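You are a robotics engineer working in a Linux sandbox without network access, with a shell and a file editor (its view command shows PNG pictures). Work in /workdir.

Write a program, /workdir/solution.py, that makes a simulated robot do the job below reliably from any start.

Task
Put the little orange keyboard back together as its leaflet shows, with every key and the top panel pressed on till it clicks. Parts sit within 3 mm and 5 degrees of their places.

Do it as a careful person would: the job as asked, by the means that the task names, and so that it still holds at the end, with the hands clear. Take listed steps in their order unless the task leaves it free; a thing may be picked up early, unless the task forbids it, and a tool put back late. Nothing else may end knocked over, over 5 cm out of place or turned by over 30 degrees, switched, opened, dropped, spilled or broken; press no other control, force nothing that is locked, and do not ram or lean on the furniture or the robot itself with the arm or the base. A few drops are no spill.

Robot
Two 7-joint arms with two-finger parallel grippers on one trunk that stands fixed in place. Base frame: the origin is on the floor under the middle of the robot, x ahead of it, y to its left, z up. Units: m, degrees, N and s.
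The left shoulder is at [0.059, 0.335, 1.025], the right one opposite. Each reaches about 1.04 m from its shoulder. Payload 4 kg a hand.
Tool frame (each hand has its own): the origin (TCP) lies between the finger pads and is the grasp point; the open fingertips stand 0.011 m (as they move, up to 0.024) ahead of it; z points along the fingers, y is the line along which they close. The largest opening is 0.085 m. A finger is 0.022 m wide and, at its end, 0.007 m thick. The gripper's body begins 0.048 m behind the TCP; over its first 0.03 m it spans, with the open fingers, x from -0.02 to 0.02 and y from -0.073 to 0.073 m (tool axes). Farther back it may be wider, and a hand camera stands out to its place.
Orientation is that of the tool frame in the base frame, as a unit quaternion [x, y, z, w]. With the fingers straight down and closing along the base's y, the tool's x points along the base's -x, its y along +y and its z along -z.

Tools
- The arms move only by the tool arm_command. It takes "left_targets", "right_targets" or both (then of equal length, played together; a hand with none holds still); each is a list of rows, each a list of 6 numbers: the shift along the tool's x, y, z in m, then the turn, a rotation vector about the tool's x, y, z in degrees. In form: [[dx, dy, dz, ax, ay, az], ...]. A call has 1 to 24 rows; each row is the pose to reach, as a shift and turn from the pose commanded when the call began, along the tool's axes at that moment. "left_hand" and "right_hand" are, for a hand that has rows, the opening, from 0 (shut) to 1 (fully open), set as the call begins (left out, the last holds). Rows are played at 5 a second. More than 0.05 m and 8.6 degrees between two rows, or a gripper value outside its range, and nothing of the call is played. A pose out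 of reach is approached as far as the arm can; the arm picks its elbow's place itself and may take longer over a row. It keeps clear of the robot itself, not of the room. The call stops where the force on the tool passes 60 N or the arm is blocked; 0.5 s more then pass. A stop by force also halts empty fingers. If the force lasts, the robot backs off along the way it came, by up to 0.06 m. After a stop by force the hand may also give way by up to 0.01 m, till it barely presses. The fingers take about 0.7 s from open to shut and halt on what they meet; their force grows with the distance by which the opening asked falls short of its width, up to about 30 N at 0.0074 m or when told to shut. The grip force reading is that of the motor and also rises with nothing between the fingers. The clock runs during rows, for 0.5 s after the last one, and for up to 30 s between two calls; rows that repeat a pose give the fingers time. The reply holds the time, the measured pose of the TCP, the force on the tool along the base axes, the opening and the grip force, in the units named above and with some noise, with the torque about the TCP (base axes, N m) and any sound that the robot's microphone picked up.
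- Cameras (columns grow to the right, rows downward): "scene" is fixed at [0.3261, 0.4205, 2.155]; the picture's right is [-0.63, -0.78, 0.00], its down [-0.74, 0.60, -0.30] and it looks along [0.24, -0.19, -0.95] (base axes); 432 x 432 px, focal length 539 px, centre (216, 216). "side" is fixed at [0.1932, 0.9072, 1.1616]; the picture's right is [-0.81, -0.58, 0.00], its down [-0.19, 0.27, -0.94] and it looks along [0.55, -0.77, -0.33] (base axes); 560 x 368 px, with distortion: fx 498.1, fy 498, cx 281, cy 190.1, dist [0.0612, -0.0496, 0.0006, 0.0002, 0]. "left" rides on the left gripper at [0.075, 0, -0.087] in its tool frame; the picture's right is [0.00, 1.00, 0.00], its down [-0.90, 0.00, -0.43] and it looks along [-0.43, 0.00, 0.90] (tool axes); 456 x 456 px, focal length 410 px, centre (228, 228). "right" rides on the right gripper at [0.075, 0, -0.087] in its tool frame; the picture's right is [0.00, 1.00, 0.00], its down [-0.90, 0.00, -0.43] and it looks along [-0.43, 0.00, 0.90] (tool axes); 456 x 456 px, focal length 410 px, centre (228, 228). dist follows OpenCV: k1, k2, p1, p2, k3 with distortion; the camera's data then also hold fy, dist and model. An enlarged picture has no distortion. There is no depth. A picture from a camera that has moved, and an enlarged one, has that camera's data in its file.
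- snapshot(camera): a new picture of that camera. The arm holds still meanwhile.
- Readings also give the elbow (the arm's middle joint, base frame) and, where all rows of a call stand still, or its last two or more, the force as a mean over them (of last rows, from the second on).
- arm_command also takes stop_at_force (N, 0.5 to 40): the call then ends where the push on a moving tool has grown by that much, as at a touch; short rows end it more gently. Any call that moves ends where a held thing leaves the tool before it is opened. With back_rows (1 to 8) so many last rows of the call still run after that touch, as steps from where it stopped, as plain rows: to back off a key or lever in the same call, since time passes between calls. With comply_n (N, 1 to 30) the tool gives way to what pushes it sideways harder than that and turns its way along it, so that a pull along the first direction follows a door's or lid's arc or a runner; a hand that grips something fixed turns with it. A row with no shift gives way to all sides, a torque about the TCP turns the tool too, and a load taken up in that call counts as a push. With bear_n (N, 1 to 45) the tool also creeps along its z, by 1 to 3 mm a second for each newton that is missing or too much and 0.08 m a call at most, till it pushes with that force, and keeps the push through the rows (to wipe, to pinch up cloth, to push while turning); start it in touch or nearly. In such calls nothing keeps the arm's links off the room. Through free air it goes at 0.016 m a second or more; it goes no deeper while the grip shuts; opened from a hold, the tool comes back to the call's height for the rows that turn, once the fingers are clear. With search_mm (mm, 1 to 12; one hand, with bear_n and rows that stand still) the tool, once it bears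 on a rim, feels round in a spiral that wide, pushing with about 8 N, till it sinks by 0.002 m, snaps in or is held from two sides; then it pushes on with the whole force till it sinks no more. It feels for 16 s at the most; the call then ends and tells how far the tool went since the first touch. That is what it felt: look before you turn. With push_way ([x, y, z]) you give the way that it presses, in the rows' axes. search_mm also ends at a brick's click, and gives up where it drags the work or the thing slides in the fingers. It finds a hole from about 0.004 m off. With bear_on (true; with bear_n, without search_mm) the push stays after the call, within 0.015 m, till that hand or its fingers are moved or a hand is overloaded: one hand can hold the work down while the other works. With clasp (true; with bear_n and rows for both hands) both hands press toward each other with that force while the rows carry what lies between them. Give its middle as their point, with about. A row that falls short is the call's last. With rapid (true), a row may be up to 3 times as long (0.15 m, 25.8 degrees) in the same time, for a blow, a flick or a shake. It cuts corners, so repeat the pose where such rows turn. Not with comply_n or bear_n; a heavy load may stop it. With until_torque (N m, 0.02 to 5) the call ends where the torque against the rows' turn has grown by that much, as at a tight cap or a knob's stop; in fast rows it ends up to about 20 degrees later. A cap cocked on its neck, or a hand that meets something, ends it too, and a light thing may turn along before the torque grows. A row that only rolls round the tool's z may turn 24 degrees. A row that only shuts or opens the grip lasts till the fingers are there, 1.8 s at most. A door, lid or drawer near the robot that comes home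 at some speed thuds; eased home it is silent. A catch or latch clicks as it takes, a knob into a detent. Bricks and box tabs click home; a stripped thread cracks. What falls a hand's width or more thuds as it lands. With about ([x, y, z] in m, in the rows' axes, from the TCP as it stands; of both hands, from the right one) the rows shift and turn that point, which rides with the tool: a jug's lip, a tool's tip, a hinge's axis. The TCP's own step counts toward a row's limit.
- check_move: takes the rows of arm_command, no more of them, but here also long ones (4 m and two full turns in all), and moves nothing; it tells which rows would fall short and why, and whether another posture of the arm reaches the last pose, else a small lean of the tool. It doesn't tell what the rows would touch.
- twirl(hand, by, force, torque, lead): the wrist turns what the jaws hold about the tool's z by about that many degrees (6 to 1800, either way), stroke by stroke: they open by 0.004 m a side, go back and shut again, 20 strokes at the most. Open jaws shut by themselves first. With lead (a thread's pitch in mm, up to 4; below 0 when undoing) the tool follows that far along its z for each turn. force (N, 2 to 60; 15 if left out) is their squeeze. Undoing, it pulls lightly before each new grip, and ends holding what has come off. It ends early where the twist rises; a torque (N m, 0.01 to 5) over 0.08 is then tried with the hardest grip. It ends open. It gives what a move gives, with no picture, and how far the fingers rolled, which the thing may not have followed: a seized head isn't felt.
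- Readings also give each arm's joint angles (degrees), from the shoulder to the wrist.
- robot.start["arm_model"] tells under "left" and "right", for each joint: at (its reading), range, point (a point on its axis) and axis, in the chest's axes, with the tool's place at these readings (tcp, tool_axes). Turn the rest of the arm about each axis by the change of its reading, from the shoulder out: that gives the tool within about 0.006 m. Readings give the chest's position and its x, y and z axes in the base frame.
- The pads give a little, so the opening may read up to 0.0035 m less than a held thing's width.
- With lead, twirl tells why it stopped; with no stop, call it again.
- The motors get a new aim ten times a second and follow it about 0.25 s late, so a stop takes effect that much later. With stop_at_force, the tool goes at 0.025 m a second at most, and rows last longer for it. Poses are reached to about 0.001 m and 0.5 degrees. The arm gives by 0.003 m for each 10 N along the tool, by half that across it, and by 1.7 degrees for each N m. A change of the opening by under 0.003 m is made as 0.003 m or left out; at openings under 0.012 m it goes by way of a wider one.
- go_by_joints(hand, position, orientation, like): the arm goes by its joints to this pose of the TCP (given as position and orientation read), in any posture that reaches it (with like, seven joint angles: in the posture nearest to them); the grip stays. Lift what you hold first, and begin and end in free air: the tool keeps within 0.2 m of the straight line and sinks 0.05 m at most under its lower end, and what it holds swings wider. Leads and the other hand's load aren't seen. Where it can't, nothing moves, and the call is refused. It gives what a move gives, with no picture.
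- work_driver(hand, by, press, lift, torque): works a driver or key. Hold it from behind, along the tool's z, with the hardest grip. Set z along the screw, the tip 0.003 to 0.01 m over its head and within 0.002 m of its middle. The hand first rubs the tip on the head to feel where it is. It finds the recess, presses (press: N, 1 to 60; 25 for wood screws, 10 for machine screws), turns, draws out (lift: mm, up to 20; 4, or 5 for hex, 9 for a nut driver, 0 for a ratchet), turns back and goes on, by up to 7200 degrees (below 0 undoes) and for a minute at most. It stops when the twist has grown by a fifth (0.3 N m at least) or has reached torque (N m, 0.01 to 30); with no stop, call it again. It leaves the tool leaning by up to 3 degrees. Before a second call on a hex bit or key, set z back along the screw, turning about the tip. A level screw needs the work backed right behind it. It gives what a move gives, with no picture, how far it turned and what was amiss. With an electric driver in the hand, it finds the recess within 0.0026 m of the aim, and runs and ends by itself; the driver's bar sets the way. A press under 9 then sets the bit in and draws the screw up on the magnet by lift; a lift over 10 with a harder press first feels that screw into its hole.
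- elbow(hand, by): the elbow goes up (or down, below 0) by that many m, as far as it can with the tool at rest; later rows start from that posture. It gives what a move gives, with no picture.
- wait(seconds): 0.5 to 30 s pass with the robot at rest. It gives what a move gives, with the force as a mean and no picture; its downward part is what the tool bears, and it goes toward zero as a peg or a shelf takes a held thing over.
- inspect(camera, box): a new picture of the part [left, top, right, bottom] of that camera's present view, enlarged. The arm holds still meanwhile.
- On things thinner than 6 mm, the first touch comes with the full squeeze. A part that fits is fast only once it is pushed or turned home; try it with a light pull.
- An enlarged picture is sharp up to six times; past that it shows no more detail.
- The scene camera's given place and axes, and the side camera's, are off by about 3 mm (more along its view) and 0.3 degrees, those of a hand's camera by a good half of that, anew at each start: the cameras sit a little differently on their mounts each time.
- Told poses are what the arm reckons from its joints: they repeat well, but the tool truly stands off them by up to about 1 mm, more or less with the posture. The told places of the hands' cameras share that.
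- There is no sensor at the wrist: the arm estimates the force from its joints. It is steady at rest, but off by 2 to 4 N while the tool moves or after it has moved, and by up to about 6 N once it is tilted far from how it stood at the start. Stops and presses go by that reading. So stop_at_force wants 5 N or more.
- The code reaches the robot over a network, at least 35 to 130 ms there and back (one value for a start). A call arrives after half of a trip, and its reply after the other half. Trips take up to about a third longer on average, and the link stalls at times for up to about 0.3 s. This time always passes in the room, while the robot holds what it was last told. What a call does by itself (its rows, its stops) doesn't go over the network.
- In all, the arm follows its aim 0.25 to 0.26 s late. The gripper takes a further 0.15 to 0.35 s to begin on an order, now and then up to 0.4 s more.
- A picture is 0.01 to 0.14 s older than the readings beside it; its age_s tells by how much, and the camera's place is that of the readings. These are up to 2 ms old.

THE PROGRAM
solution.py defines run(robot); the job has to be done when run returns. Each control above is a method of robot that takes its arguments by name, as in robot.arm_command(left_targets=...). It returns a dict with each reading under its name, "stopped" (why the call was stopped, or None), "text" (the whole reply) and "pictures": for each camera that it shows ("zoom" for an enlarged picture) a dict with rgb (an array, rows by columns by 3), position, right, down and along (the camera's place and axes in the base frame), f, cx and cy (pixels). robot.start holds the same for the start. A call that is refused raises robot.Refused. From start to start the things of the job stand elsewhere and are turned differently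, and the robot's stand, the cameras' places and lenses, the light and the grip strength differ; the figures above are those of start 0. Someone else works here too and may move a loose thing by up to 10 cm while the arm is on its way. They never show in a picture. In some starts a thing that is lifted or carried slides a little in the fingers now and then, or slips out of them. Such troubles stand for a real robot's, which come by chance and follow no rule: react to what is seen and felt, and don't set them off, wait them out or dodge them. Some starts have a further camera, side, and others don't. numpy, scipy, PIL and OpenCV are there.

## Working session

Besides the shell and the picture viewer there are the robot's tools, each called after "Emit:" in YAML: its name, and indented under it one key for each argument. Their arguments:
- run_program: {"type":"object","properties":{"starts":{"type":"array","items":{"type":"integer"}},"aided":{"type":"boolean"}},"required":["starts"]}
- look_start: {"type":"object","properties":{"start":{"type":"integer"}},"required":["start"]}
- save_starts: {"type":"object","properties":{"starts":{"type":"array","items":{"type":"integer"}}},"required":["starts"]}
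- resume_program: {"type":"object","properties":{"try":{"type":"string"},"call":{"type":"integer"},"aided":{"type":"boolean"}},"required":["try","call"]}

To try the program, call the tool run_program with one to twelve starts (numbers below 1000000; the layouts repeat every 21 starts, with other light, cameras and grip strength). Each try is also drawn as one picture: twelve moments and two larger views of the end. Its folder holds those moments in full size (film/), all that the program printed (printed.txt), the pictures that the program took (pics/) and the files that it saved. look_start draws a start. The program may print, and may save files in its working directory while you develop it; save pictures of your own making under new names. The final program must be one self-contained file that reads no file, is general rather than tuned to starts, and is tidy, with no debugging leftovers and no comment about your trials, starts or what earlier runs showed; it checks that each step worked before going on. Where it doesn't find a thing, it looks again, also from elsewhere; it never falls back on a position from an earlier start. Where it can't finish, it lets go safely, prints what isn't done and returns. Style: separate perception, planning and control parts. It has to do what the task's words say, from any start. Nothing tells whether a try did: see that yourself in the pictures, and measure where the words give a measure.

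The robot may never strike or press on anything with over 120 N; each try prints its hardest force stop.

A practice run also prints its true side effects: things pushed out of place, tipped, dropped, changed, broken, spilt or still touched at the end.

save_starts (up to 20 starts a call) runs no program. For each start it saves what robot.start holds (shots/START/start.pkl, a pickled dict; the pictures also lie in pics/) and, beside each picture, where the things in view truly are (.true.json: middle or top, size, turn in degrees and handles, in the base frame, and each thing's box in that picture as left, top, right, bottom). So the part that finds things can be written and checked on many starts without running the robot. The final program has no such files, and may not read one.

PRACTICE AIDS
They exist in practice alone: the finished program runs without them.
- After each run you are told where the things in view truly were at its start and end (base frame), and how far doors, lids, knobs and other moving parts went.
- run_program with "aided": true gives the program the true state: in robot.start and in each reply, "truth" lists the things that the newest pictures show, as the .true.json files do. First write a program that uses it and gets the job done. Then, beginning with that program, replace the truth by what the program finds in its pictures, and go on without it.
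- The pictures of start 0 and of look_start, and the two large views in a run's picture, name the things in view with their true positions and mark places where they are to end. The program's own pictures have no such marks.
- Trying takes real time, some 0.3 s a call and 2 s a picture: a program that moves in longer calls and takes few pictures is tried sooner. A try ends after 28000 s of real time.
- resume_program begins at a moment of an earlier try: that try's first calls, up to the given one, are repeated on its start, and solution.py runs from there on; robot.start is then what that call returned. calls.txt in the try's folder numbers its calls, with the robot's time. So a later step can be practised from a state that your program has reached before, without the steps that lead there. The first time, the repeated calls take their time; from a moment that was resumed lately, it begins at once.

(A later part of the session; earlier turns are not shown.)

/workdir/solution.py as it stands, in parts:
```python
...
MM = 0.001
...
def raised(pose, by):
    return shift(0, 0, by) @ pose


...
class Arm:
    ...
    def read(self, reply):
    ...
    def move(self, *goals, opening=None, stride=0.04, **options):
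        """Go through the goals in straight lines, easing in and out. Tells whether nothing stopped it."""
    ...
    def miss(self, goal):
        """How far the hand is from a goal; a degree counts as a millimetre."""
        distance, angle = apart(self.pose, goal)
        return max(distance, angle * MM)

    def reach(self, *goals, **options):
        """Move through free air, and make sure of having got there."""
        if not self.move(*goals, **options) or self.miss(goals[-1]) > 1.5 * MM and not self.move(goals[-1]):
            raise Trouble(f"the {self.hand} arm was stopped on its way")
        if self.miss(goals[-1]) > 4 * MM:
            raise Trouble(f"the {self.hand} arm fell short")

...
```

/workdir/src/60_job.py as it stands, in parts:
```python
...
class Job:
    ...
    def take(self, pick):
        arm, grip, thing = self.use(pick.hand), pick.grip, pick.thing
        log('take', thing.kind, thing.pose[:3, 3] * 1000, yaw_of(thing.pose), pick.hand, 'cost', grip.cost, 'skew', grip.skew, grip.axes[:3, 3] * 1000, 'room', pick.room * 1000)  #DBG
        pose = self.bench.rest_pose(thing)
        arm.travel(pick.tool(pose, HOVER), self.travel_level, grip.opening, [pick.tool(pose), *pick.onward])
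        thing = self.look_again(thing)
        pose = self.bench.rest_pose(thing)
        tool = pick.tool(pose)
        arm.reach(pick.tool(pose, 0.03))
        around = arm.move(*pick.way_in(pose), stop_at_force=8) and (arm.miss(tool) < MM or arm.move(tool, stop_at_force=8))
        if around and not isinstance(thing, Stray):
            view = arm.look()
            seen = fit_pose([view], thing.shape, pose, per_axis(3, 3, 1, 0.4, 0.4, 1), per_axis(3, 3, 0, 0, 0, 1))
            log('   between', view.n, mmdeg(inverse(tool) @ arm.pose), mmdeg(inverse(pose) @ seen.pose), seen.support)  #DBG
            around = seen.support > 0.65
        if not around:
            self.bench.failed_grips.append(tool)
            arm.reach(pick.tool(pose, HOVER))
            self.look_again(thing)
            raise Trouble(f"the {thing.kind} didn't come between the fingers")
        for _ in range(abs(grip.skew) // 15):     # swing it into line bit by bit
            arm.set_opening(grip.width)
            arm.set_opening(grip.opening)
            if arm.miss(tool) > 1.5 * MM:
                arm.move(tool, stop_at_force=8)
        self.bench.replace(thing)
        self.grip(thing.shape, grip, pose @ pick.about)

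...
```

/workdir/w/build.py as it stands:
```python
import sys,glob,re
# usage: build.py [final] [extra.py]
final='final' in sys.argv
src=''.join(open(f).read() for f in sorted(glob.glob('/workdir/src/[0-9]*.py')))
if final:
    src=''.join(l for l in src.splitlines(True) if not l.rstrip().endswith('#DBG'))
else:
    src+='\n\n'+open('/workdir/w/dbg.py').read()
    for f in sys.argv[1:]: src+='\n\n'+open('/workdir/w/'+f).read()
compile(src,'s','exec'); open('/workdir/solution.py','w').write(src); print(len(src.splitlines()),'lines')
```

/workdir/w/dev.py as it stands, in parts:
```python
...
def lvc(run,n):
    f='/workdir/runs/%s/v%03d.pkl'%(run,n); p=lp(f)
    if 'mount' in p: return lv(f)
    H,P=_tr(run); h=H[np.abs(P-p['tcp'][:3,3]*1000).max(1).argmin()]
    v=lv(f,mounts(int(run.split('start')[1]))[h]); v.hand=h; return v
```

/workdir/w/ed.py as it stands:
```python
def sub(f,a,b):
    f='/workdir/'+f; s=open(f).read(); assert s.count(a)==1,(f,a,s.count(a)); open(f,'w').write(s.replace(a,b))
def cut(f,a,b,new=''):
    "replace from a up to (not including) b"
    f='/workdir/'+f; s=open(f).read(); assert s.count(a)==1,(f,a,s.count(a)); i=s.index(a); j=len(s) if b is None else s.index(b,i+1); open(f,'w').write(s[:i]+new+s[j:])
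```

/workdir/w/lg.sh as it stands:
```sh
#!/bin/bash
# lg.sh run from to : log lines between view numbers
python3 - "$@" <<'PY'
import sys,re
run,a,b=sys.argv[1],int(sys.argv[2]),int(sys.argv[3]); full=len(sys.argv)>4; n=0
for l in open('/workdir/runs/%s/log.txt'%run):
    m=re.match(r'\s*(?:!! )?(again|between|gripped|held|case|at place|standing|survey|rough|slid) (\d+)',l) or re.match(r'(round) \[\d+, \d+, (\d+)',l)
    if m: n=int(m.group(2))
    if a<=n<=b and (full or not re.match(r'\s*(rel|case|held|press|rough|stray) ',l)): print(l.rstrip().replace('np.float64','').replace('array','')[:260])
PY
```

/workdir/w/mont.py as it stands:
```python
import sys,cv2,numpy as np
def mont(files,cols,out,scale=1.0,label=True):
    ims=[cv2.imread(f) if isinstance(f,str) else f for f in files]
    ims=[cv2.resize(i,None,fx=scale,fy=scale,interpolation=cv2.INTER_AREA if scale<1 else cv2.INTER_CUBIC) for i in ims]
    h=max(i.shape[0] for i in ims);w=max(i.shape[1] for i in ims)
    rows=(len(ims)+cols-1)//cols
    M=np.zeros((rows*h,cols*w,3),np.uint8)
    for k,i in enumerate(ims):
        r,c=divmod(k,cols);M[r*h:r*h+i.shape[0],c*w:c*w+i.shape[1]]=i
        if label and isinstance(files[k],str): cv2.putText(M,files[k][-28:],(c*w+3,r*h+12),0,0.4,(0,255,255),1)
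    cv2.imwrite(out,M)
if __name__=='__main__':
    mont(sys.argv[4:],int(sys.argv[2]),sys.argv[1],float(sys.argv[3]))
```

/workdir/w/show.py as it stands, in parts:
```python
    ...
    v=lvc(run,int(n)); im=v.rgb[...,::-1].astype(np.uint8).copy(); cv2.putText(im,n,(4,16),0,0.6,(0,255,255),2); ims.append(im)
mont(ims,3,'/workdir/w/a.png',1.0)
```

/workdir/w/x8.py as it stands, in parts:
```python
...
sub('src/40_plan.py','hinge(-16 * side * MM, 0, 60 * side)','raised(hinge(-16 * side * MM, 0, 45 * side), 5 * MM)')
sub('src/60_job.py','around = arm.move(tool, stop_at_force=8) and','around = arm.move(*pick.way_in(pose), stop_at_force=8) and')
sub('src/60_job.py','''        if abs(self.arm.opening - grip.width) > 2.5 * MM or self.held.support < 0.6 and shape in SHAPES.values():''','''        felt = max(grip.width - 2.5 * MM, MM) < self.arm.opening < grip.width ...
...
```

Emit:
run_program:
  starts: [52,53,54,55,56,57,58,59,60,61]

```text
start 52: the program ran to its end; ended at 689 s after 544 calls; force stops 0; side effects: none; picture: runs/046_start52/film.png
truly, at the start (base frame, m): keyboard case middle [0.695, 0.085, 0.764], turned -95.0 degrees; contact board middle [0.871, 0.296, 0.745], turned -69.0 degrees; black key middle [0.667, 0.475, 0.753], turned -89.0 degrees; black key middle [0.75, 0.543, 0.753], turned -124.0 degrees; black key middle [0.804, -0.246, 0.753], turned -84.0 degrees; black key middle [0.625, -0.3, 0.753], turned -69.0 degrees; black key middle [0.602, -0.38, 0.753], turned -102.0 degrees; white key middle [0.718, -0.12, 0.748], turned -87.0 degrees; white key middle [0.717, 0.25, 0.748], turned -99.0 degrees; white key middle [0.656, 0.366, 0.748], turned -95.0 degrees; white key middle [0.729, 0.425, 0.748],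 turned -83.0 degrees; white key middle [0.698, -0.068, 0.748], turned -98.0 degrees; white key middle [0.658, -0.226, 0.748], turned -77.0 degrees; white key middle [0.731, -0.165, 0.748], turned -90.0 degrees; white key middle [0.69, 0.301, 0.748], turned -88.0 degrees; top panel middle [0.851, -0.044, 0.749], turned -90.0 degrees
truly, at the end (base frame, m): keyboard case middle [0.697, 0.086, 0.764], turned -95.0 degrees; contact board middle [0.702, 0.085, 0.753], turned -95.0 degrees; black key middle [0.711, 0.155, 0.773], turned -95.0 degrees; black key middle [0.701, 0.038, 0.773], turned -95.0 degrees; black key middle [0.709, 0.132, 0.773], turned -95.0 degrees; black key middle [0.705, 0.085, 0.773], turned -95.0 degrees; black key middle [0.703, 0.061, 0.773], turned -95.0 degrees; white key middle [0.682, 0.099, 0.768], turned -95.0 degrees; white key middle [0.678, 0.052, 0.768], turned -95.0 degrees; white key middle [0.685, 0.122, 0.768], turned -95.0 degrees; white key middle [0.689, 0.169, 0.768], turned -95.0 degrees; white key middle [0.687, 0.145, 0.768], turned -95.0 degrees; white key middle [0.68, 0.075, 0.768], turned -95.0 degrees; white key middle [0.676, 0.028, 0.768], turned -95.0 degrees; white key middle [0.674, 0.005, 0.768], turned -95.0 degrees; top panel middle [0.761, 0.08, 0.787], turned -95.0 degrees
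17    !! slid 17 black key [-0.1   0.14 -0.02  0.01  2.97  0.29] 1.000
141       !! 631.700 stopped in row 3 (right hand): the held thing left the tool; the commanded pose is now the measured one

start 53: the program ran to its end; ended at 739 s after 591 calls; force stops 0; side effects: none; picture: runs/046_start53/film.png
truly, at the start (base frame, m): keyboard case middle [0.724, 0.107, 0.764], turned -93.0 degrees; contact board middle [0.859, 0.324, 0.745], turned -87.0 degrees; black key middle [0.71, 0.473, 0.753], turned -89.0 degrees; black key middle [0.751, 0.55, 0.753], turned -78.0 degrees; black key middle [0.667, -0.28, 0.753], turned -81.0 degrees; black key middle [0.727, -0.324, 0.753], turned -98.0 degrees; black key middle [0.735, -0.366, 0.753], turned -93.0 degrees; white key middle [0.704, -0.122, 0.748], turned -87.0 degrees; white key middle [0.719, 0.258, 0.748], turned -88.0 degrees; white key middle [0.718, 0.358, 0.748], turned -103.0 degrees; white key middle [0.683, 0.419, 0.748], turned -83.0 degrees; white key middle [0.693, -0.059, 0.748], turned -85.0 degrees; white key middle [0.625, -0.239, 0.748], turned -91.0 degrees; white key middle [0.739, -0.189, 0.748], turned -93.0 degrees; white key middle [0.664, 0.299, 0.748], turned -91.0 degrees; top panel middle [0.873, -0.134, 0.749], turned -89.0 degrees
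truly, at the end (base frame, m): keyboard case middle [0.704, 0.108, 0.764], turned -93.0 degrees; contact board middle [0.71, 0.108, 0.753], turned 87.0 degrees; black key middle [0.716, 0.178, 0.773], turned -93.0 degrees; black key middle [0.715, 0.155, 0.773], turned -93.0 degrees; black key middle [0.712, 0.108, 0.773], turned -93.0 degrees; black key middle [0.711, 0.084, 0.773], turned -93.0 degrees; black key middle [0.71, 0.061, 0.773], turned -93.0 degrees; white key middle [0.69, 0.121, 0.768], turned -93.0 degrees; white key middle [0.687, 0.074, 0.768], turned -93.0 degrees; white key middle [0.691, 0.144, 0.768], turned -94.0 degrees; white key middle [0.694, 0.191, 0.768], turned -93.0 degrees; white key middle [0.692, 0.168, 0.768], turned -93.0 degrees; white key middle [0.688, 0.097, 0.768], turned -93.0 degrees; white key middle [0.685, 0.05, 0.768], turned -93.0 degrees; white key middle [0.684, 0.027, 0.768], turned -94.0 degrees; top panel middle [0.769, 0.104, 0.787], turned -93.0 degrees
10    !! slid 10 board [-1.51  0.03  2.32 -0.    0.03  0.  ] 0.936
17    !! slid 17 black key [ 0.49  0.09  2.9   0.01 -0.   -0.02] 0.985
26    !! slid 26 black key [-1.96  0.01  3.48 -0.    0.    0.  ] 1.000
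30    !! press again black key
74    !! slid 74 C key [ 0.14  0.    0.02 -0.   -1.78 -0.03] 1.000
105    !! slid 105 D key [ 0.33  0.2   2.84 -0.   -0.01 -0.08] 1.000
109    !! caught D key 3 0.773 5.549
133    !! slid 133 E key [  0.44   0.01   0.09  -0.   -17.13  -0.22] 1.000
133    !! caught E key 3 2.422 37.149

start 54: the program ran to its end; ended at 757 s after 591 calls; force stops 0; side effects: none; picture: runs/046_start54/film.png
truly, at the start (base frame, m): keyboard case middle [0.719, 0.096, 0.764], turned -95.0 degrees; contact board middle [0.883, 0.35, 0.745], turned -89.0 degrees; black key middle [0.823, 0.507, 0.753], turned -56.0 degrees; black key middle [0.714, 0.56, 0.753], turned -90.0 degrees; black key middle [0.664, -0.282, 0.753], turned -80.0 degrees; black key middle [0.678, -0.331, 0.753], turned -88.0 degrees; black key middle [0.703, -0.389, 0.753], turned -82.0 degrees; white key middle [0.691, -0.129, 0.748], turned -90.0 degrees; white key middle [0.743, 0.257, 0.748], turned -87.0 degrees; white key middle [0.689, 0.361, 0.748], turned -86.0 degrees; white key middle [0.642, 0.428, 0.748], turned -89.0 degrees; white key middle [0.723, -0.063, 0.748], turned -90.0 degrees; white key middle [0.698, -0.224, 0.748], turned -86.0 degrees; white key middle [0.711, -0.172, 0.748], turned -90.0 degrees; white key middle [0.636, 0.314, 0.748], turned -93.0 degrees; top panel middle [0.858, -0.175, 0.749], turned -97.0 degrees
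truly, at the end (base frame, m): keyboard case middle [0.72, 0.096, 0.764], turned -95.0 degrees; contact board middle [0.726, 0.096, 0.753], turned 85.0 degrees; black key middle [0.735, 0.166, 0.773], turned -96.0 degrees; black key middle [0.733, 0.142, 0.773], turned -95.0 degrees; black key middle [0.728, 0.096, 0.773], turned -95.0 degrees; black key middle [0.726, 0.072, 0.773], turned -95.0 degrees; black key middle [0.724, 0.049, 0.773], turned -95.0 degrees; white key middle [0.706, 0.109, 0.768], turned -95.0 degrees; white key middle [0.71, 0.156, 0.768], turned -95.0 degrees; white key middle [0.699, 0.039, 0.768], turned -95.0 degrees; white key middle [0.712, 0.18, 0.768], turned -96.0 degrees; white key middle [0.704, 0.086, 0.768], turned -95.0 degrees; white key middle [0.702, 0.063, 0.768], turned -95.0 degrees; white key middle [0.708, 0.133, 0.768], turned -95.0 degrees; white key middle [0.697, 0.016, 0.768], turned -95.0 degrees; top panel middle [0.784, 0.09, 0.787], turned -95.0 degrees
13 TROUBLE the grip on the board failed
24    !! slid 24 black key [-1.06  0.    2.15 -0.01  0.   -0.1 ] 1.000
33    !! slid 33 black key [-1.57  0.08  2.42 -0.   -0.   -0.12] 1.000
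114    !! caught D key 2 0.767 5.172

start 55: the program ran to its end; ended at 746 s after 593 calls; force stops 0; side effects: none; picture: runs/046_start55/film.png
truly, at the start (base frame, m): keyboard case middle [0.693, 0.094, 0.764], turned -96.0 degrees; contact board middle [0.855, 0.245, 0.745], turned -93.0 degrees; black key middle [0.848, 0.424, 0.753], turned -64.0 degrees; black key middle [0.715, 0.529, 0.753], turned -125.0 degrees; black key middle [0.684, -0.288, 0.753], turned -90.0 degrees; black key middle [0.721, -0.317, 0.753], turned -90.0 degrees; black key middle [0.658, -0.376, 0.753], turned -79.0 degrees; white key middle [0.711, -0.117, 0.748], turned -91.0 degrees; white key middle [0.611, 0.241, 0.748], turned -92.0 degrees; white key middle [0.697, 0.352, 0.748], turned -87.0 degrees; white key middle [0.654, 0.422, 0.748], turned -94.0 degrees; white key middle [0.727, -0.073, 0.748], turned -88.0 degrees; white key middle [0.701, -0.23, 0.748], turned -96.0 degrees; white key middle [0.697, -0.166, 0.748], turned -86.0 degrees; white key middle [0.666, 0.288, 0.748], turned -88.0 degrees; top panel middle [0.869, -0.144, 0.749], turned -97.0 degrees
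truly, at the end (base frame, m): keyboard case middle [0.694, 0.095, 0.764], turned -96.0 degrees; contact board middle [0.7, 0.094, 0.753], turned -96.0 degrees; black key middle [0.71, 0.164, 0.773], turned -96.0 degrees; black key middle [0.707, 0.141, 0.773], turned -96.0 degrees; black key middle [0.702, 0.094, 0.773], turned -96.0 degrees; black key middle [0.7, 0.07, 0.773], turned -96.0 degrees; black key middle [0.697, 0.047, 0.773], turned -96.0 degrees; white key middle [0.68, 0.108, 0.768], turned -96.0 degrees; white key middle [0.685, 0.155, 0.768], turned -96.0 degrees; white key middle [0.683, 0.131, 0.768], turned -96.0 degrees; white key middle [0.688, 0.178, 0.768], turned -96.0 degrees; white key middle [0.678, 0.085, 0.768], turned -96.0 degrees; white key middle [0.675, 0.061, 0.768], turned -96.0 degrees; white key middle [0.673, 0.038, 0.768], turned -96.0 degrees; white key middle [0.67, 0.014, 0.768], turned -96.0 degrees; top panel middle [0.759, 0.088, 0.787], turned -96.0 degrees
8       !! 96.000 stopped in row 1 (left hand): the held thing left the tool; the commanded pose is now the measured one
56    !! slid 56 black key [-0.01  0.03 -0.02  0.01 -1.49  0.06] 0.978
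57    !! press again black key
97    !! caught D key 2 1.101 5.230
103    !! press again C key
103    !! press again black key
103    !! press again black key
121    !! caught E key 2 1.119 4.579

start 56: the program ran to its end; ended at 890 s after 663 calls; force stops 0; side effects: none; picture: runs/046_start56/film.png
truly, at the start (base frame, m): keyboard case middle [0.7, 0.079, 0.764], turned -90.0 degrees; contact board middle [0.843, 0.339, 0.745], turned -103.0 degrees; black key middle [0.651, 0.454, 0.753], turned -94.0 degrees; black key middle [0.647, 0.555, 0.753], turned -89.0 degrees; black key middle [0.679, -0.288, 0.753], turned -96.0 degrees; black key middle [0.651, -0.332, 0.753], turned -91.0 degrees; black key middle [0.753, -0.406, 0.753], turned -70.0 degrees; white key middle [0.711, -0.118, 0.748], turned -97.0 degrees; white key middle [0.713, 0.241, 0.748], turned -83.0 degrees; white key middle [0.721, 0.353, 0.748], turned -97.0 degrees; white key middle [0.698, 0.404, 0.748], turned -93.0 degrees; white key middle [0.682, -0.062, 0.748], turned -93.0 degrees; white key middle [0.69, -0.23, 0.748], turned -79.0 degrees; white key middle [0.73, -0.172, 0.748], turned -87.0 degrees; white key middle [0.717, 0.295, 0.748], turned -87.0 degrees; top panel middle [0.867, -0.213, 0.749], turned -98.0 degrees
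truly, at the end (base frame, m): keyboard case middle [0.701, 0.08, 0.764], turned -90.0 degrees; contact board middle [0.706, 0.079, 0.753], turned 90.0 degrees; black key middle [0.709, 0.15, 0.773], turned -90.0 degrees; black key middle [0.709, 0.033, 0.773], turned -90.0 degrees; black key middle [0.709, 0.127, 0.773], turned -90.0 degrees; black key middle [0.709, 0.08, 0.773], turned -90.0 degrees; black key middle [0.709, 0.056, 0.773], turned -90.0 degrees; white key middle [0.686, 0.162, 0.768], turned -90.0 degrees; white key middle [0.686, 0.044, 0.768], turned -90.0 degrees; white key middle [0.686, 0.115, 0.768], turned -90.0 degrees; white key middle [0.686, 0.091, 0.768], turned -90.0 degrees; white key middle [0.686, 0.068, 0.768], turned -90.0 degrees; white key middle [0.686, 0.138, 0.768], turned -90.0 degrees; white key middle [0.686, 0.021, 0.768], turned -90.0 degrees; white key middle [0.686, -0.003, 0.768], turned -90.0 degrees; top panel middle [0.766, 0.08, 0.787], turned -90.0 degrees
82       !! 402.800 stopped in row 6 (left hand): the held thing left the tool; the commanded pose is now the measured one
82    !! slip D key [698.99 193.86 800.09] from [712.13 241.29 739.45]
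85 TROUBLE the D key left the fingers
90    !! slid 90 D key [-0.21  0.02  0.03 -0.    3.78 -0.05] 1.000
95    !! moving D key [ 700.   -100.    739.89] 0.000 0.000
112    !! righting D key [545.66 285.66 809.89] [680.   248.   750.99] 0.000 90.000
119    !! righting D key [534.34 285.66 809.89] [680.   240.   739.89] 0.000 0.000
160    !! slid 160 end key [-0.03 -0.05 -0.   -0.    2.19 -0.15] 1.000
168       !! 830.700 stopped in row 3 (right hand): the held thing left the tool; the commanded pose is now the measured one

start 57: the program ran to its end; ended at 934 s after 657 calls; force stops 0; side effects: none; picture: runs/046_start57/film.png
truly, at the start (base frame, m): keyboard case middle [0.669, 0.094, 0.764], turned -101.0 degrees; contact board middle [0.837, 0.312, 0.745], turned -87.0 degrees; black key middle [0.664, 0.47, 0.753], turned -102.0 degrees; black key middle [0.766, 0.546, 0.753], turned -92.0 degrees; black key middle [0.704, -0.286, 0.753], turned -96.0 degrees; black key middle [0.751, -0.334, 0.753], turned -93.0 degrees; black key middle [0.757, -0.38, 0.753], turned -70.0 degrees; white key middle [0.659, -0.123, 0.748], turned -95.0 degrees; white key middle [0.711, 0.256, 0.748], turned -86.0 degrees; white key middle [0.7, 0.355, 0.748], turned -92.0 degrees; white key middle [0.717, 0.415, 0.748], turned -94.0 degrees; white key middle [0.722, -0.07, 0.748], turned -94.0 degrees; white key middle [0.709, -0.238, 0.748], turned -86.0 degrees; white key middle [0.689, -0.189, 0.748], turned -89.0 degrees; white key middle [0.708, 0.301, 0.748], turned -88.0 degrees; top panel middle [0.843, -0.193, 0.749], turned -88.0 degrees
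truly, at the end (base frame, m): keyboard case middle [0.671, 0.095, 0.764], turned -101.0 degrees; contact board middle [0.676, 0.094, 0.753], turned -101.0 degrees; black key middle [0.692, 0.162, 0.773], turned -101.0 degrees; black key middle [0.688, 0.139, 0.773], turned -101.0 degrees; black key middle [0.678, 0.093, 0.773], turned -101.0 degrees; black key middle [0.674, 0.07, 0.773], turned -101.0 degrees; black key middle [0.669, 0.047, 0.773], turned -101.0 degrees; white key middle [0.658, 0.109, 0.768], turned -101.0 degrees; white key middle [0.667, 0.155, 0.768], turned -101.0 degrees; white key middle [0.662, 0.132, 0.768], turned -101.0 degrees; white key middle [0.672, 0.178, 0.768], turned -101.0 degrees; white key middle [0.653, 0.086, 0.768], turned -101.0 degrees; white key middle [0.648, 0.063, 0.768], turned -101.0 degrees; white key middle [0.644, 0.04, 0.768], turned -101.0 degrees; white key middle [0.639, 0.017, 0.768], turned -101.0 degrees; top panel middle [0.734, 0.082, 0.787], turned -101.0 degrees
29       !! 221.100 stopped in row 1 (left hand): the held thing left the tool; the commanded pose is now the measured one
66    !! slid 66 black key [ 0.05 -0.07 -2.63  0.01 -0.01  0.38] 1.000
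93       !! 495.800 stopped in row 5 (right hand): the held thing left the tool; the commanded pose is now the measured one
93    !! slip C key [ 658.66 -122.2   744.5 ] from [ 658.66 -122.3   739.79]
96 TROUBLE the C key left the fingers
100 TROUBLE the C key doesn't lie as it did
164       !! 806.200 stopped in row 5 (left hand): the held thing left the tool; the commanded pose is now the measured one
164    !! slip end key [707.91 300.95 740.25] from [707.91 300.95 740.25]
167 TROUBLE the end key left the fingers
178       !! 872.500 stopped in row 3 (right hand): the held thing left the tool; the commanded pose is now the measured one
185    !! slid 185 panel [ 0.11  0.1  -4.04 -0.   -0.04  0.37] 0.976

start 58: the program ran to its end; ended at 764 s after 578 calls; force stops 0; side effects: none; picture: runs/046_start58/film.png
truly, at the start (base frame, m): keyboard case middle [0.727, 0.09, 0.764], turned -86.0 degrees; contact board middle [0.932, 0.347, 0.745], turned -99.0 degrees; black key middle [0.83, 0.477, 0.753], turned -91.0 degrees; black key middle [0.631, 0.523, 0.753], turned -85.0 degrees; black key middle [0.721, -0.287, 0.753], turned -87.0 degrees; black key middle [0.592, -0.263, 0.753], turned -92.0 degrees; black key middle [0.581, -0.388, 0.753], turned -105.0 degrees; white key middle [0.653, -0.128, 0.748], turned -95.0 degrees; white key middle [0.714, 0.241, 0.748], turned -90.0 degrees; white key middle [0.708, 0.359, 0.748], turned -91.0 degrees; white key middle [0.609, 0.4, 0.748], turned -90.0 degrees; white key middle [0.652, -0.068, 0.748], turned -88.0 degrees; white key middle [0.713, -0.221, 0.748], turned -85.0 degrees; white key middle [0.711, -0.172, 0.748], turned -90.0 degrees; white key middle [0.664, 0.299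, 0.748], turned -94.0 degrees; top panel middle [0.844, -0.162, 0.749], turned -92.0 degrees
truly, at the end (base frame, m): keyboard case middle [0.676, 0.087, 0.764], turned -86.0 degrees; contact board middle [0.682, 0.087, 0.753], turned 94.0 degrees; black key middle [0.679, 0.158, 0.773], turned -86.0 degrees; black key middle [0.681, 0.134, 0.773], turned -86.0 degrees; black key middle [0.684, 0.087, 0.773], turned -86.0 degrees; black key middle [0.686, 0.064, 0.773], turned -86.0 degrees; black key middle [0.687, 0.041, 0.773], turned -86.0 degrees; white key middle [0.66, 0.098, 0.768], turned -86.0 degrees; white key middle [0.657, 0.144, 0.768], turned -86.0 degrees; white key middle [0.658, 0.121, 0.768], turned -86.0 degrees; white key middle [0.655, 0.168, 0.768], turned -86.0 degrees; white key middle [0.662, 0.074, 0.768], turned -86.0 degrees; white key middle [0.663, 0.051, 0.768], turned -86.0 degrees; white key middle [0.665, 0.027, 0.768], turned -86.0 degrees; white key middle [0.666, 0.004, 0.768], turned -86.0 degrees; top panel middle [0.741, 0.091, 0.787], turned -86.0 degrees
21    !! slid 21 black key [ 0.05  0.05 -0.    0.01  1.81 -0.06] 0.978
28    !! slid 28 black key [ 0.14  0.11 -0.03  0.    1.56  0.03] 0.977
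59    !! press again black key
85    !! slid 85 D key [-0.27 -0.04 -1.31 -0.   -0.01  0.02] 0.906
134    !! slid 134 end key [ 1.79 -0.03 -0.05  0.    1.02  0.03] 1.000

start 59: the program ran to its end; ended at 719 s after 556 calls; force stops 0; side effects: none; picture: runs/046_start59/film.png
truly, at the start (base frame, m): keyboard case middle [0.673, 0.087, 0.764], turned -86.0 degrees; contact board middle [0.86, 0.37, 0.745], turned -94.0 degrees; black key middle [0.733, 0.469, 0.753], turned -77.0 degrees; black key middle [0.757, 0.556, 0.753], turned -79.0 degrees; black key middle [0.738, -0.276, 0.753], turned -99.0 degrees; black key middle [0.687, -0.319, 0.753], turned -79.0 degrees; black key middle [0.651, -0.367, 0.753], turned -78.0 degrees; white key middle [0.712, -0.114, 0.748], turned -88.0 degrees; white key middle [0.66, 0.253, 0.748], turned -82.0 degrees; white key middle [0.674, 0.366, 0.748], turned -86.0 degrees; white key middle [0.685, 0.419, 0.748], turned -96.0 degrees; white key middle [0.681, -0.07, 0.748], turned -92.0 degrees; white key middle [0.695, -0.219, 0.748], turned -89.0 degrees; white key middle [0.711, -0.172, 0.748], turned -90.0 degrees; white key middle [0.715, 0.303, 0.748], turned -89.0 degrees; top panel middle [0.885, -0.21, 0.749], turned -118.0 degrees
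truly, at the end (base frame, m): keyboard case middle [0.673, 0.087, 0.764], turned -86.0 degrees; contact board middle [0.678, 0.088, 0.753], turned 94.0 degrees; black key middle [0.676, 0.158, 0.773], turned -86.0 degrees; black key middle [0.685, 0.041, 0.773], turned -86.0 degrees; black key middle [0.678, 0.134, 0.773], turned -86.0 degrees; black key middle [0.681, 0.087, 0.773], turned -86.0 degrees; black key middle [0.683, 0.064, 0.773], turned -86.0 degrees; white key middle [0.657, 0.097, 0.768], turned -86.0 degrees; white key middle [0.653, 0.144, 0.768], turned -86.0 degrees; white key middle [0.655, 0.121, 0.768], turned -86.0 degrees; white key middle [0.651, 0.168, 0.768], turned -86.0 degrees; white key middle [0.658, 0.074, 0.768], turned -86.0 degrees; white key middle [0.66, 0.051, 0.768], turned -86.0 degrees; white key middle [0.662, 0.027, 0.768], turned -86.0 degrees; white key middle [0.664, 0.004, 0.768], turned -86.0 degrees; top panel middle [0.737, 0.092, 0.787], turned -86.0 degrees
58    !! press again black key
104 TROUBLE the D key doesn't lie as it did

start 60: the program ran to its end; ended at 847 s after 586 calls; force stops 0; side effects: none; picture: runs/046_start60/film.png
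truly, at the start (base frame, m): keyboard case middle [0.695, 0.097, 0.764], turned -96.0 degrees; contact board middle [0.872, 0.298, 0.745], turned -91.0 degrees; black key middle [0.582, 0.491, 0.753], turned -112.0 degrees; black key middle [0.75, 0.502, 0.753], turned -85.0 degrees; black key middle [0.73, -0.29, 0.753], turned -89.0 degrees; black key middle [0.691, -0.325, 0.753], turned -98.0 degrees; black key middle [0.671, -0.38, 0.753], turned -102.0 degrees; white key middle [0.62, -0.116, 0.748], turned -93.0 degrees; white key middle [0.652, 0.253, 0.748], turned -87.0 degrees; white key middle [0.76, 0.359, 0.748], turned -95.0 degrees; white key middle [0.681, 0.425, 0.748], turned -86.0 degrees; white key middle [0.736, -0.061, 0.748], turned -82.0 degrees; white key middle [0.655, -0.225, 0.748], turned -95.0 degrees; white key middle [0.702, -0.169, 0.748], turned -94.0 degrees; white key middle [0.698, 0.307, 0.748], turned -84.0 degrees; top panel middle [0.861, -0.172, 0.749], turned -85.0 degrees
truly, at the end (base frame, m): keyboard case middle [0.696, 0.097, 0.764], turned -96.0 degrees; contact board middle [0.701, 0.097, 0.753], turned 84.0 degrees; black key middle [0.709, 0.143, 0.773], turned -96.0 degrees; black key middle [0.711, 0.166, 0.773], turned -96.0 degrees; black key middle [0.704, 0.096, 0.773], turned -96.0 degrees; black key middle [0.701, 0.073, 0.773], turned -96.0 degrees; black key middle [0.698, 0.049, 0.773], turned -96.0 degrees; white key middle [0.681, 0.11, 0.768], turned -96.0 degrees; white key middle [0.687, 0.157, 0.768], turned -96.0 degrees; white key middle [0.684, 0.134, 0.768], turned -96.0 degrees; white key middle [0.689, 0.18, 0.768], turned -96.0 degrees; white key middle [0.679, 0.087, 0.768],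 turned -96.0 degrees; white key middle [0.676, 0.064, 0.768], turned -97.0 degrees; white key middle [0.674, 0.04, 0.768], turned -96.0 degrees; white key middle [0.671, 0.017, 0.768], turned -96.0 degrees; top panel middle [0.76, 0.09, 0.787], turned -96.0 degrees
13 TROUBLE the grip on the board failed
70    !! slid 70 C key [-0.19  0.02 -1.82  0.    0.03  0.04] 1.000
90    !! slid 90 D key [ 0.21 -0.07 -2.2   0.02 -4.73  0.03] 1.000
103    !! caught D key 2 0.975 5.166
146    !! slid 146 end key [-0.21  0.01  0.02  0.    1.38 -0.02] 0.982
146    !! caught end key 2 0.209 6.291

start 61: the program ran to its end; ended at 740 s after 583 calls; force stops 0; side effects: none; picture: runs/046_start61/film.png
truly, at the start (base frame, m): keyboard case middle [0.731, 0.091, 0.764], turned -101.0 degrees; contact board middle [0.826, 0.374, 0.745], turned -92.0 degrees; black key middle [0.652, 0.466, 0.753], turned -82.0 degrees; black key middle [0.603, 0.529, 0.753], turned -76.0 degrees; black key middle [0.679, -0.268, 0.753], turned -92.0 degrees; black key middle [0.684, -0.301, 0.753], turned -92.0 degrees; black key middle [0.674, -0.358, 0.753], turned -71.0 degrees; white key middle [0.714, -0.123, 0.748], turned -87.0 degrees; white key middle [0.729, 0.25, 0.748], turned -91.0 degrees; white key middle [0.634, 0.359, 0.748], turned -85.0 degrees; white key middle [0.72, 0.413, 0.748], turned -87.0 degrees; white key middle [0.7, -0.067, 0.748], turned -90.0 degrees; white key middle [0.698, -0.219, 0.748], turned -86.0 degrees; white key middle [0.717, -0.175, 0.748], turned -90.0 degrees; white key middle [0.705, 0.295, 0.748], turned -92.0 degrees; top panel middle [0.846, -0.17, 0.749], turned -85.0 degrees
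truly, at the end (base frame, m): keyboard case middle [0.718, 0.096, 0.764], turned -102.0 degrees; contact board middle [0.723, 0.095, 0.753], turned 78.0 degrees; black key middle [0.74, 0.163, 0.773], turned -101.0 degrees; black key middle [0.735, 0.14, 0.773], turned -102.0 degrees; black key middle [0.726, 0.094, 0.773], turned -102.0 degrees; black key middle [0.721, 0.071, 0.773], turned -102.0 degrees; black key middle [0.716, 0.048, 0.773], turned -102.0 degrees; white key middle [0.705, 0.11, 0.768], turned -102.0 degrees; white key middle [0.695, 0.064, 0.768], turned -102.0 degrees; white key middle [0.71, 0.133, 0.768], turned -102.0 degrees; white key middle [0.72, 0.179, 0.768], turned -102.0 degrees; white key middle [0.715, 0.156, 0.768], turned -102.0 degrees; white key middle [0.7, 0.087, 0.768], turned -102.0 degrees; white key middle [0.691, 0.041, 0.768], turned -102.0 degrees; white key middle [0.686, 0.018, 0.768], turned -102.0 degrees; top panel middle [0.781, 0.082, 0.787], turned -102.0 degrees
125 TROUBLE the E key doesn't lie as it did
```

```bash
cd /workdir; for r in 046_start54 046_start60; do bash w/lg.sh $r 6 16 | grep -v posture | cut -c1-200; grep -n " take\| grip" runs/$r/trace.txt | head -14 | cut -c1-150; done; cd w; rm -f a.png; python3 - <<'E'
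from dev import *
ims=[]
for run in ('046_start54','046_start60'):
  for n in (9,10,11):
    v=lvc(run,n); im=v.rgb[...,::-1].astype(np.uint8).copy(); cv2.putText(im,run+' '+str(n),(4,16),0,0.6,(0,255,255),2); ims.append(im)
mont(ims,3,'/workdir/w/a.png',1.0)
E
```

```text
survey 6 0.600 -0.320 []
      ! 70.600 None stopped in row 3 (right hand): the force on the tool changed by as muc []
table right 739.293 738.967 [ 0.6  -0.08  0.77]
take board [882.73 348.63 739.29] -88.743 left cost 2.000 skew -40 [-20.    0.    3.2] room 8.653
   again 8 board ('board', ([-0.49, -0.18,  1.06, -0.04,  0.04,  0.08]), (0.99))
   between 9 [-0.1   0.27 -0.56  0.54  0.02  0.1 ] [-0.39  0.25  1.44 -0.11 -0.04 -0.02] 0.950
   gripped 10 [ 5.26 -0.4   3.05  0.01 -0.34 -0.89] 0.965
round [11, 12, 13] board [882.54 349.11 739.29] [] []
TROUBLE the grip on the board failed
take board [898.57 348.46 741.62] 50.562 left cost 0.000 skew 0 [-20.    0.    3.2] room 7.457
   again 14 board ('board', ([-0.32, -0.67, -1.09, -0.2 , -0.33, -0.01]), (0.96))
   between 15 [ 0.18  0.28 -0.28  0.35 -0.35  0.12] [ 0.32  0.12  1.51 -0.03  0.11  0.02] 0.961
   gripped 16 [ 1.07  0.27  0.54 -0.01 -0.32  0.63] 0.953
31:  92.5 l [878 322 890] yaw 51 w 85.2 J [ 15  70   2  31  44  65 -80] E [ 44  23 117] F [ 2 -1  2] travel take persist
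32:  94.3 l [877 321 846] yaw 51 w 41.5 J [ 15  73   3  33  44  62 -84] E [ 45  23 115] F [ 2 -3  4] travel take
33:  95.8 l [877 322 797] yaw 51 w 41.5 J [ 16  76   4  35  44  58 -87] E [ 46  22 113] F [ 2 -3  2] take persist
34:  97.5 l [878 323 767] yaw 51 w 41.5 J [ 16  79   5  34  45  56 -89] E [ 46  22 111] F [ 2 -2  2] take persist
35:  98.5 l [877 321 768] yaw 51 w 41.5 J [ 16  80   5  32  44  58 -88] E [ 46  22 110] F [ 4 -3  2] take persist
36:  99.7 l [879 321 774] yaw 51 w 13.7 J [ 16  79   5  32  45  57 -89] E [ 46  22 111] F [ 2 -2  6] set_opening take persist
37: 101.6 l [879 321 774] yaw 52 w 42.0 J [ 16  79   5  32  44  58 -89] E [ 46  22 111] F [ 1 -3  4] set_opening take persist
38: 102.5 l [876 322 765] yaw 50 w 42.0 J [ 16  79   5  34  44  56 -88] E [ 46  22 111] F [ 2 -3  6] take persist
39: 103.8 l [876 321 768] yaw 50 w 13.2 J [ 16  78   5  35  45  56 -89] E [ 46  22 111] F [ 1 -4  8] set_opening take persist
40: 105.6 l [876 321 768] yaw 50 w 41.3 J [ 16  78   5  35  45  56 -89] E [ 46  22 111] F [ 2 -3  2] set_opening take persist
41: 106.3 l [877 322 765] yaw 51 w 41.3 J [ 16  79   5  32  44  57 -88] E [ 46  22 110] F [-2 -4  8] take persist
42: 107.7 l [878 321 766] yaw 51 w 31.9 J [ 16  79   5  33  44  56 -89] E [ 46  22 110] F [ 4 -5  7] set_opening grip take
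43: 109.4 l [877 322 766] yaw 51 w 41.3 J [ 16  79   5  33  44  56 -89] E [ 46  22 110] F [ 2 -3  3] set_opening let_go grip
44: 110.3 l [876 323 790] yaw 51 w 41.3 J [ 16  77   5  33  43  58 -86] E [ 46  23 112] F [ 3 -2  2] let_go grip take
   again 7 board ('board', ([-0.33, -0.03, -1.05, -0.02,  0.01,  0.05]), (0.92))
   between 8 [-0.09 -0.13  0.26  0.08  0.24 -0.05] [ 0.2  -0.21 -0.79 -0.09 -0.03  0.01] 0.853
      ! 93.400 None stopped in row 1 (left hand): the force on the tool changed by as much []
      ! 97.600 None stopped in row 1 (left hand): the force on the tool changed by as much []
   gripped 9 [-0.02 -0.01 -6.27 -0.   -0.   -0.  ] 0.239
round [10, 11, 12] board [871.88 298.9  740.57] ['board'] []
survey 13 0.842 0.299 []
TROUBLE the grip on the board failed
take board [858.08 310.6  740.08] 65.746 left cost 0.500 skew -10 [-20.    0.    3.2] room 7.594
   again 14 board ('board', ([ 0.32, -0.37, -0.58,  0.01,  0.01,  0.05]), (0.88))
   between 15 [ 0.12 -0.51 -0.09  0.15  0.14 -0.21] [ 0.09 -0.19 -0.78  0.05 -0.05  0.04] 0.928
   gripped 16 [-0.09 -0.55 -0.87  0.    0.18 -1.4 ] 0.897
26:  83.4 l [867 291 890] yaw 53 w 85.2 J [ 21  73  19  25  26  70 -78] E [ 44  19 115] F [0 1 2] travel take persist
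27:  85.3 l [866 291 849] yaw 54 w 38.4 J [ 22  75  20  29  27  65 -82] E [ 44  18 114] F [0 1 2] travel take
28:  87.0 l [866 291 798] yaw 54 w 38.4 J [ 22  78  20  29  26  62 -85] E [ 45  18 111] F [1 0 2] take persist
29:  88.8 l [866 292 768] yaw 54 w 38.4 J [ 22  81  21  29  26  60 -87] E [ 45  18 109] F [0 0 2] take persist
30:  90.5 l [868 291 773] yaw 54 w 14.0 J [ 22  81  21  28  27  61 -87] E [ 45  18 109] F [0 0 6] set_opening take persist
31:  92.1 l [868 290 774] yaw 54 w 38.4 J [ 22  81  21  29  26  61 -87] E [ 45  18 109] F [0 0 3] set_opening take persist
32:  93.4 l [868 290 774] yaw 53 w 38.4 J [ 22  81  21  28  26  61 -86] E [ 45  18 109] F [-1 -1  5] take persist
33:  94.8 l [868 291 775] yaw 54 w 12.7 J [ 22  81  21  28  26  62 -86] E [ 45  18 109] F [-1  0  6] set_opening take persist
34:  96.3 l [868 290 774] yaw 54 w 38.7 J [ 22  81  21  28  26  62 -86] E [ 45  18 109] F [0 0 5] set_opening take persist
35:  97.6 l [867 290 774] yaw 54 w 38.7 J [ 22  81  21  28  26  61 -86] E [ 45  18 109] F [0 0 4] take persist
36:  98.8 l [868 291 775] yaw 54 w 0.0 J [ 22  81  21  28  26  62 -86] E [ 45  18 109] F [-1  1  5] set_opening grip take
37: 100.4 l [868 291 774] yaw 54 w 38.0 J [ 22  81  21  27  26  62 -86] E [ 45  18 109] F [0 1 4] set_opening let_go grip
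38: 101.4 l [867 292 801] yaw 54 w 38.0 J [ 22  78  21  29  26  62 -85] E [ 45  18 111] F [0 0 1] let_go grip take
45: 152.8 l [845 284 891] yaw 55 w 85.2 J [ 24  69  20  34  26  67 -82] E [ 42  18 117] F [0 0 2] travel take persist
```

View /workdir/w/a.png

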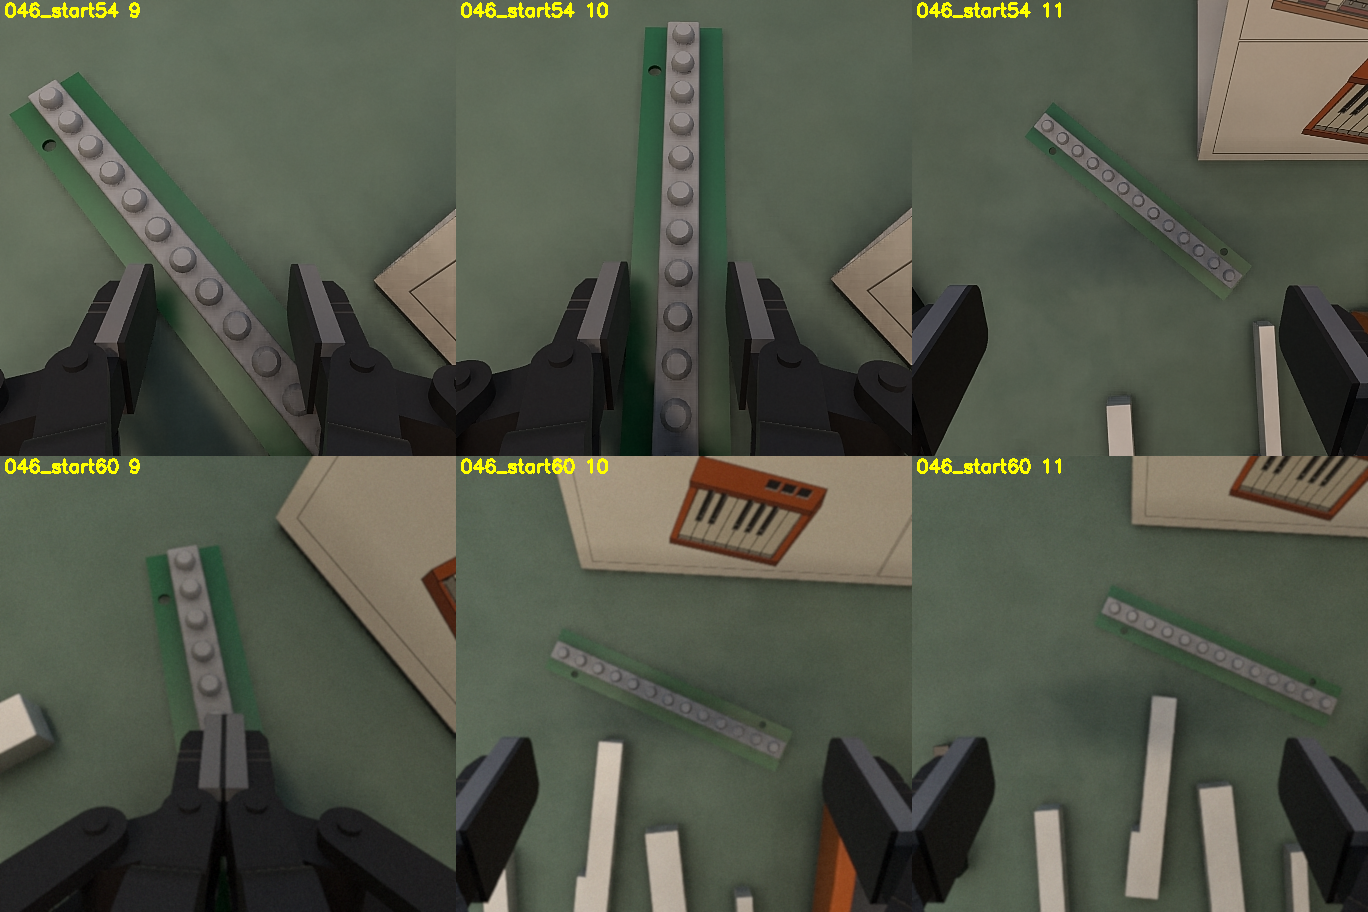

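```bash
cd /workdir; python3 - <<'E'
import sys; sys.path.insert(0,'w')
from ed import *
J='src/60_job.py'
sub(J,'''            if arm.miss(tool) > 1.5 * MM:
                arm.move(tool, stop_at_force=8)
''','''            if arm.miss(tool) > 2.5 * MM:       # the fingers have ridden up on it
                arm.reach(raised(tool, 0.015))
                arm.move(tool, stop_at_force=8)
''')
E
grep -n '.\{121,\}' src/*.py | grep -v '#DBG'; python3 w/build.py final; python3 - <<'E'
import ast,re,collections
s=open('/workdir/solution.py').read(); t=ast.parse(s)
names=collections.Counter(re.findall(r'[A-Za-z_]\w*',s))
for n in ast.walk(t):
    if isinstance(n,(ast.FunctionDef,ast.ClassDef)) and names[n.name]<2: print('unused',n.name)
    if isinstance(n,ast.FunctionDef):
        st={x.id for x in ast.walk(n) if isinstance(x,ast.Name) and isinstance(x.ctx,ast.Store)}|{a.arg for a in n.args.args}
        ld={x.id for x in ast.walk(n) if isinstance(x,ast.Name) and isinstance(x.ctx,ast.Load)}
        if st-ld-{'_','self'}: print(n.name,st-ld)
for n in t.body:
    if isinstance(n,ast.Assign):
        for x in ast.walk(n.targets[0]):
            if isinstance(x,ast.Name) and names[x.id]<2: print('unused const',x.id)
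attrs=collections.Counter(x.attr for x in ast.walk(t) if isinstance(x,ast.Attribute) and isinstance(x.ctx,ast.Load))
print({x.attr for x in ast.walk(t) if isinstance(x,ast.Attribute) and isinstance(x.ctx,ast.Store) and not attrs[x.attr]})
E
```

```text
src/10_shapes.py:126:    upper, lower = ([edge for side in (-1, 1) for edge in loop(circle(70.2 * side, 11.3 * side, z, 2.6))] for z in (1.5, 0))
src/20_fit.py:230:    camera[:3, :3] = Rotation.from_matrix(np.transpose([picture["right"], picture["down"], picture["along"]])).as_matrix()
src/20_fit.py:238:    pads = fit_pose([view], finger_pads(opening), tool, per_axis(5, 5, 5, 0.02, 0.02, 0.02), per_axis(7, 6, 10, 0, 0, 0))
src/35_bench.py:141:                            per_axis(6, 6, 0, 0, 0, 4), bodies(self.all_but(thing)), level_axes(thing.shape, thing.pose))
src/35_bench.py:149:            found = [find_stray(views, SHAPES[kind].all_round, self.table_z, self.things, likely) for kind, likely in wanted]
src/35_bench.py:206:            slid = fit_pose([view], self.shape, guess @ axes @ turn("y", pitch) @ inverse(axes), spread, spans, axes=axes)
src/40_plan.py:85:        found = [least_squares(errors, [1, 40, 1, 90, 1, wrist, 1], bounds=self.limits, ftol=1e-3, max_nfev=60, args=[swivel])
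src/40_plan.py:155:        found = [Grip(shift(x * MM, 0, 3.2 * MM), tilt, 13, abs(skew) / 20 + abs(x + 20) / 30 + abs(tilt - 45) / 5, skew=skew)
src/40_plan.py:254:        points = np.vstack([apply(tool, hand_points(grip.opening)) for tool in (self.tool(pose, 0.012), *self.way_in(pose))])
src/40_plan.py:310:        for hand, way in itertools.product(hands_at(pose @ about @ grip.swings[-1] @ grip.tool, spare), ways_round(thing.kind)):
src/40_plan.py:384:        self.poses = [pose for _, pose in sorted(found, key=lambda entry: entry[0]) if not close(pose, thing.pose, 0.04, 20)]
src/40_plan.py:421:            picks += [(pick, roll) for pick in roomy_picks(bench, thing, pose, choices, room=-MM if anyhow else 0.5 * ROOM)]
src/40_plan.py:456:    second, layout = tipping_grips(thing.kind, (roll - 90 * side) % 360)[0], Layout(bench, thing, roll - 90 * side, place)
src/40_plan.py:510:    spot, opening, force = {"board": (flat(0, 0, 11 * MM, 90), 0.06, 14), "panel": (shift(-13 * MM, 0, 16.5 * MM), 0.06, 20),
src/40_plan.py:561:    for spot in sorted(spots[bench.ground.room(spots, bench.things) > 0.025], key=lambda spot: np.linalg.norm(spot - middle)):
src/40_plan.py:563:        if within_reach(hand, [tool]) and clearance(apply(raised(tool, -0.005), hand_points(0.0)), bench.things) > 0.015:
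src/50_control.py:134:        return View(picture, self.pose, told_mount(picture, self.pose) if self.mount is None else self.mount, self.opening)
src/50_control.py:191:        """Hook the fingers over an edge, which their tips touch at this tool pose, and draw it. Gives how far it went."""
src/60_job.py:75:        views = [self.look_down(x - back, y + aside, 0.3, [hand]) for back, aside in ((0, 0), (0.03, 0.07), (0.03, -0.07))]
src/60_job.py:81:        spots = [near[:2] - (0.03, 0)] + sorted(np.array(SURVEY_SPOTS), key=lambda spot: np.linalg.norm(spot - near[:2]))
src/60_job.py:130:        if not touched or abs(height - self.bench.table_z) > 0.014 or self.bench.ground.room(spot, self.bench.things) < 0.01:
src/60_job.py:145:        around = arm.move(*pick.way_in(pose), stop_at_force=8) and (arm.miss(tool) < MM or arm.move(tool, stop_at_force=8))
src/60_job.py:332:            best = max(picks, default=None, key=lambda pick: pick.merit - 15 * np.linalg.norm((pick.thing.pose - goal)[:2, 3]))
2273 lines
__init__ {'z0', '_'}
set()
```

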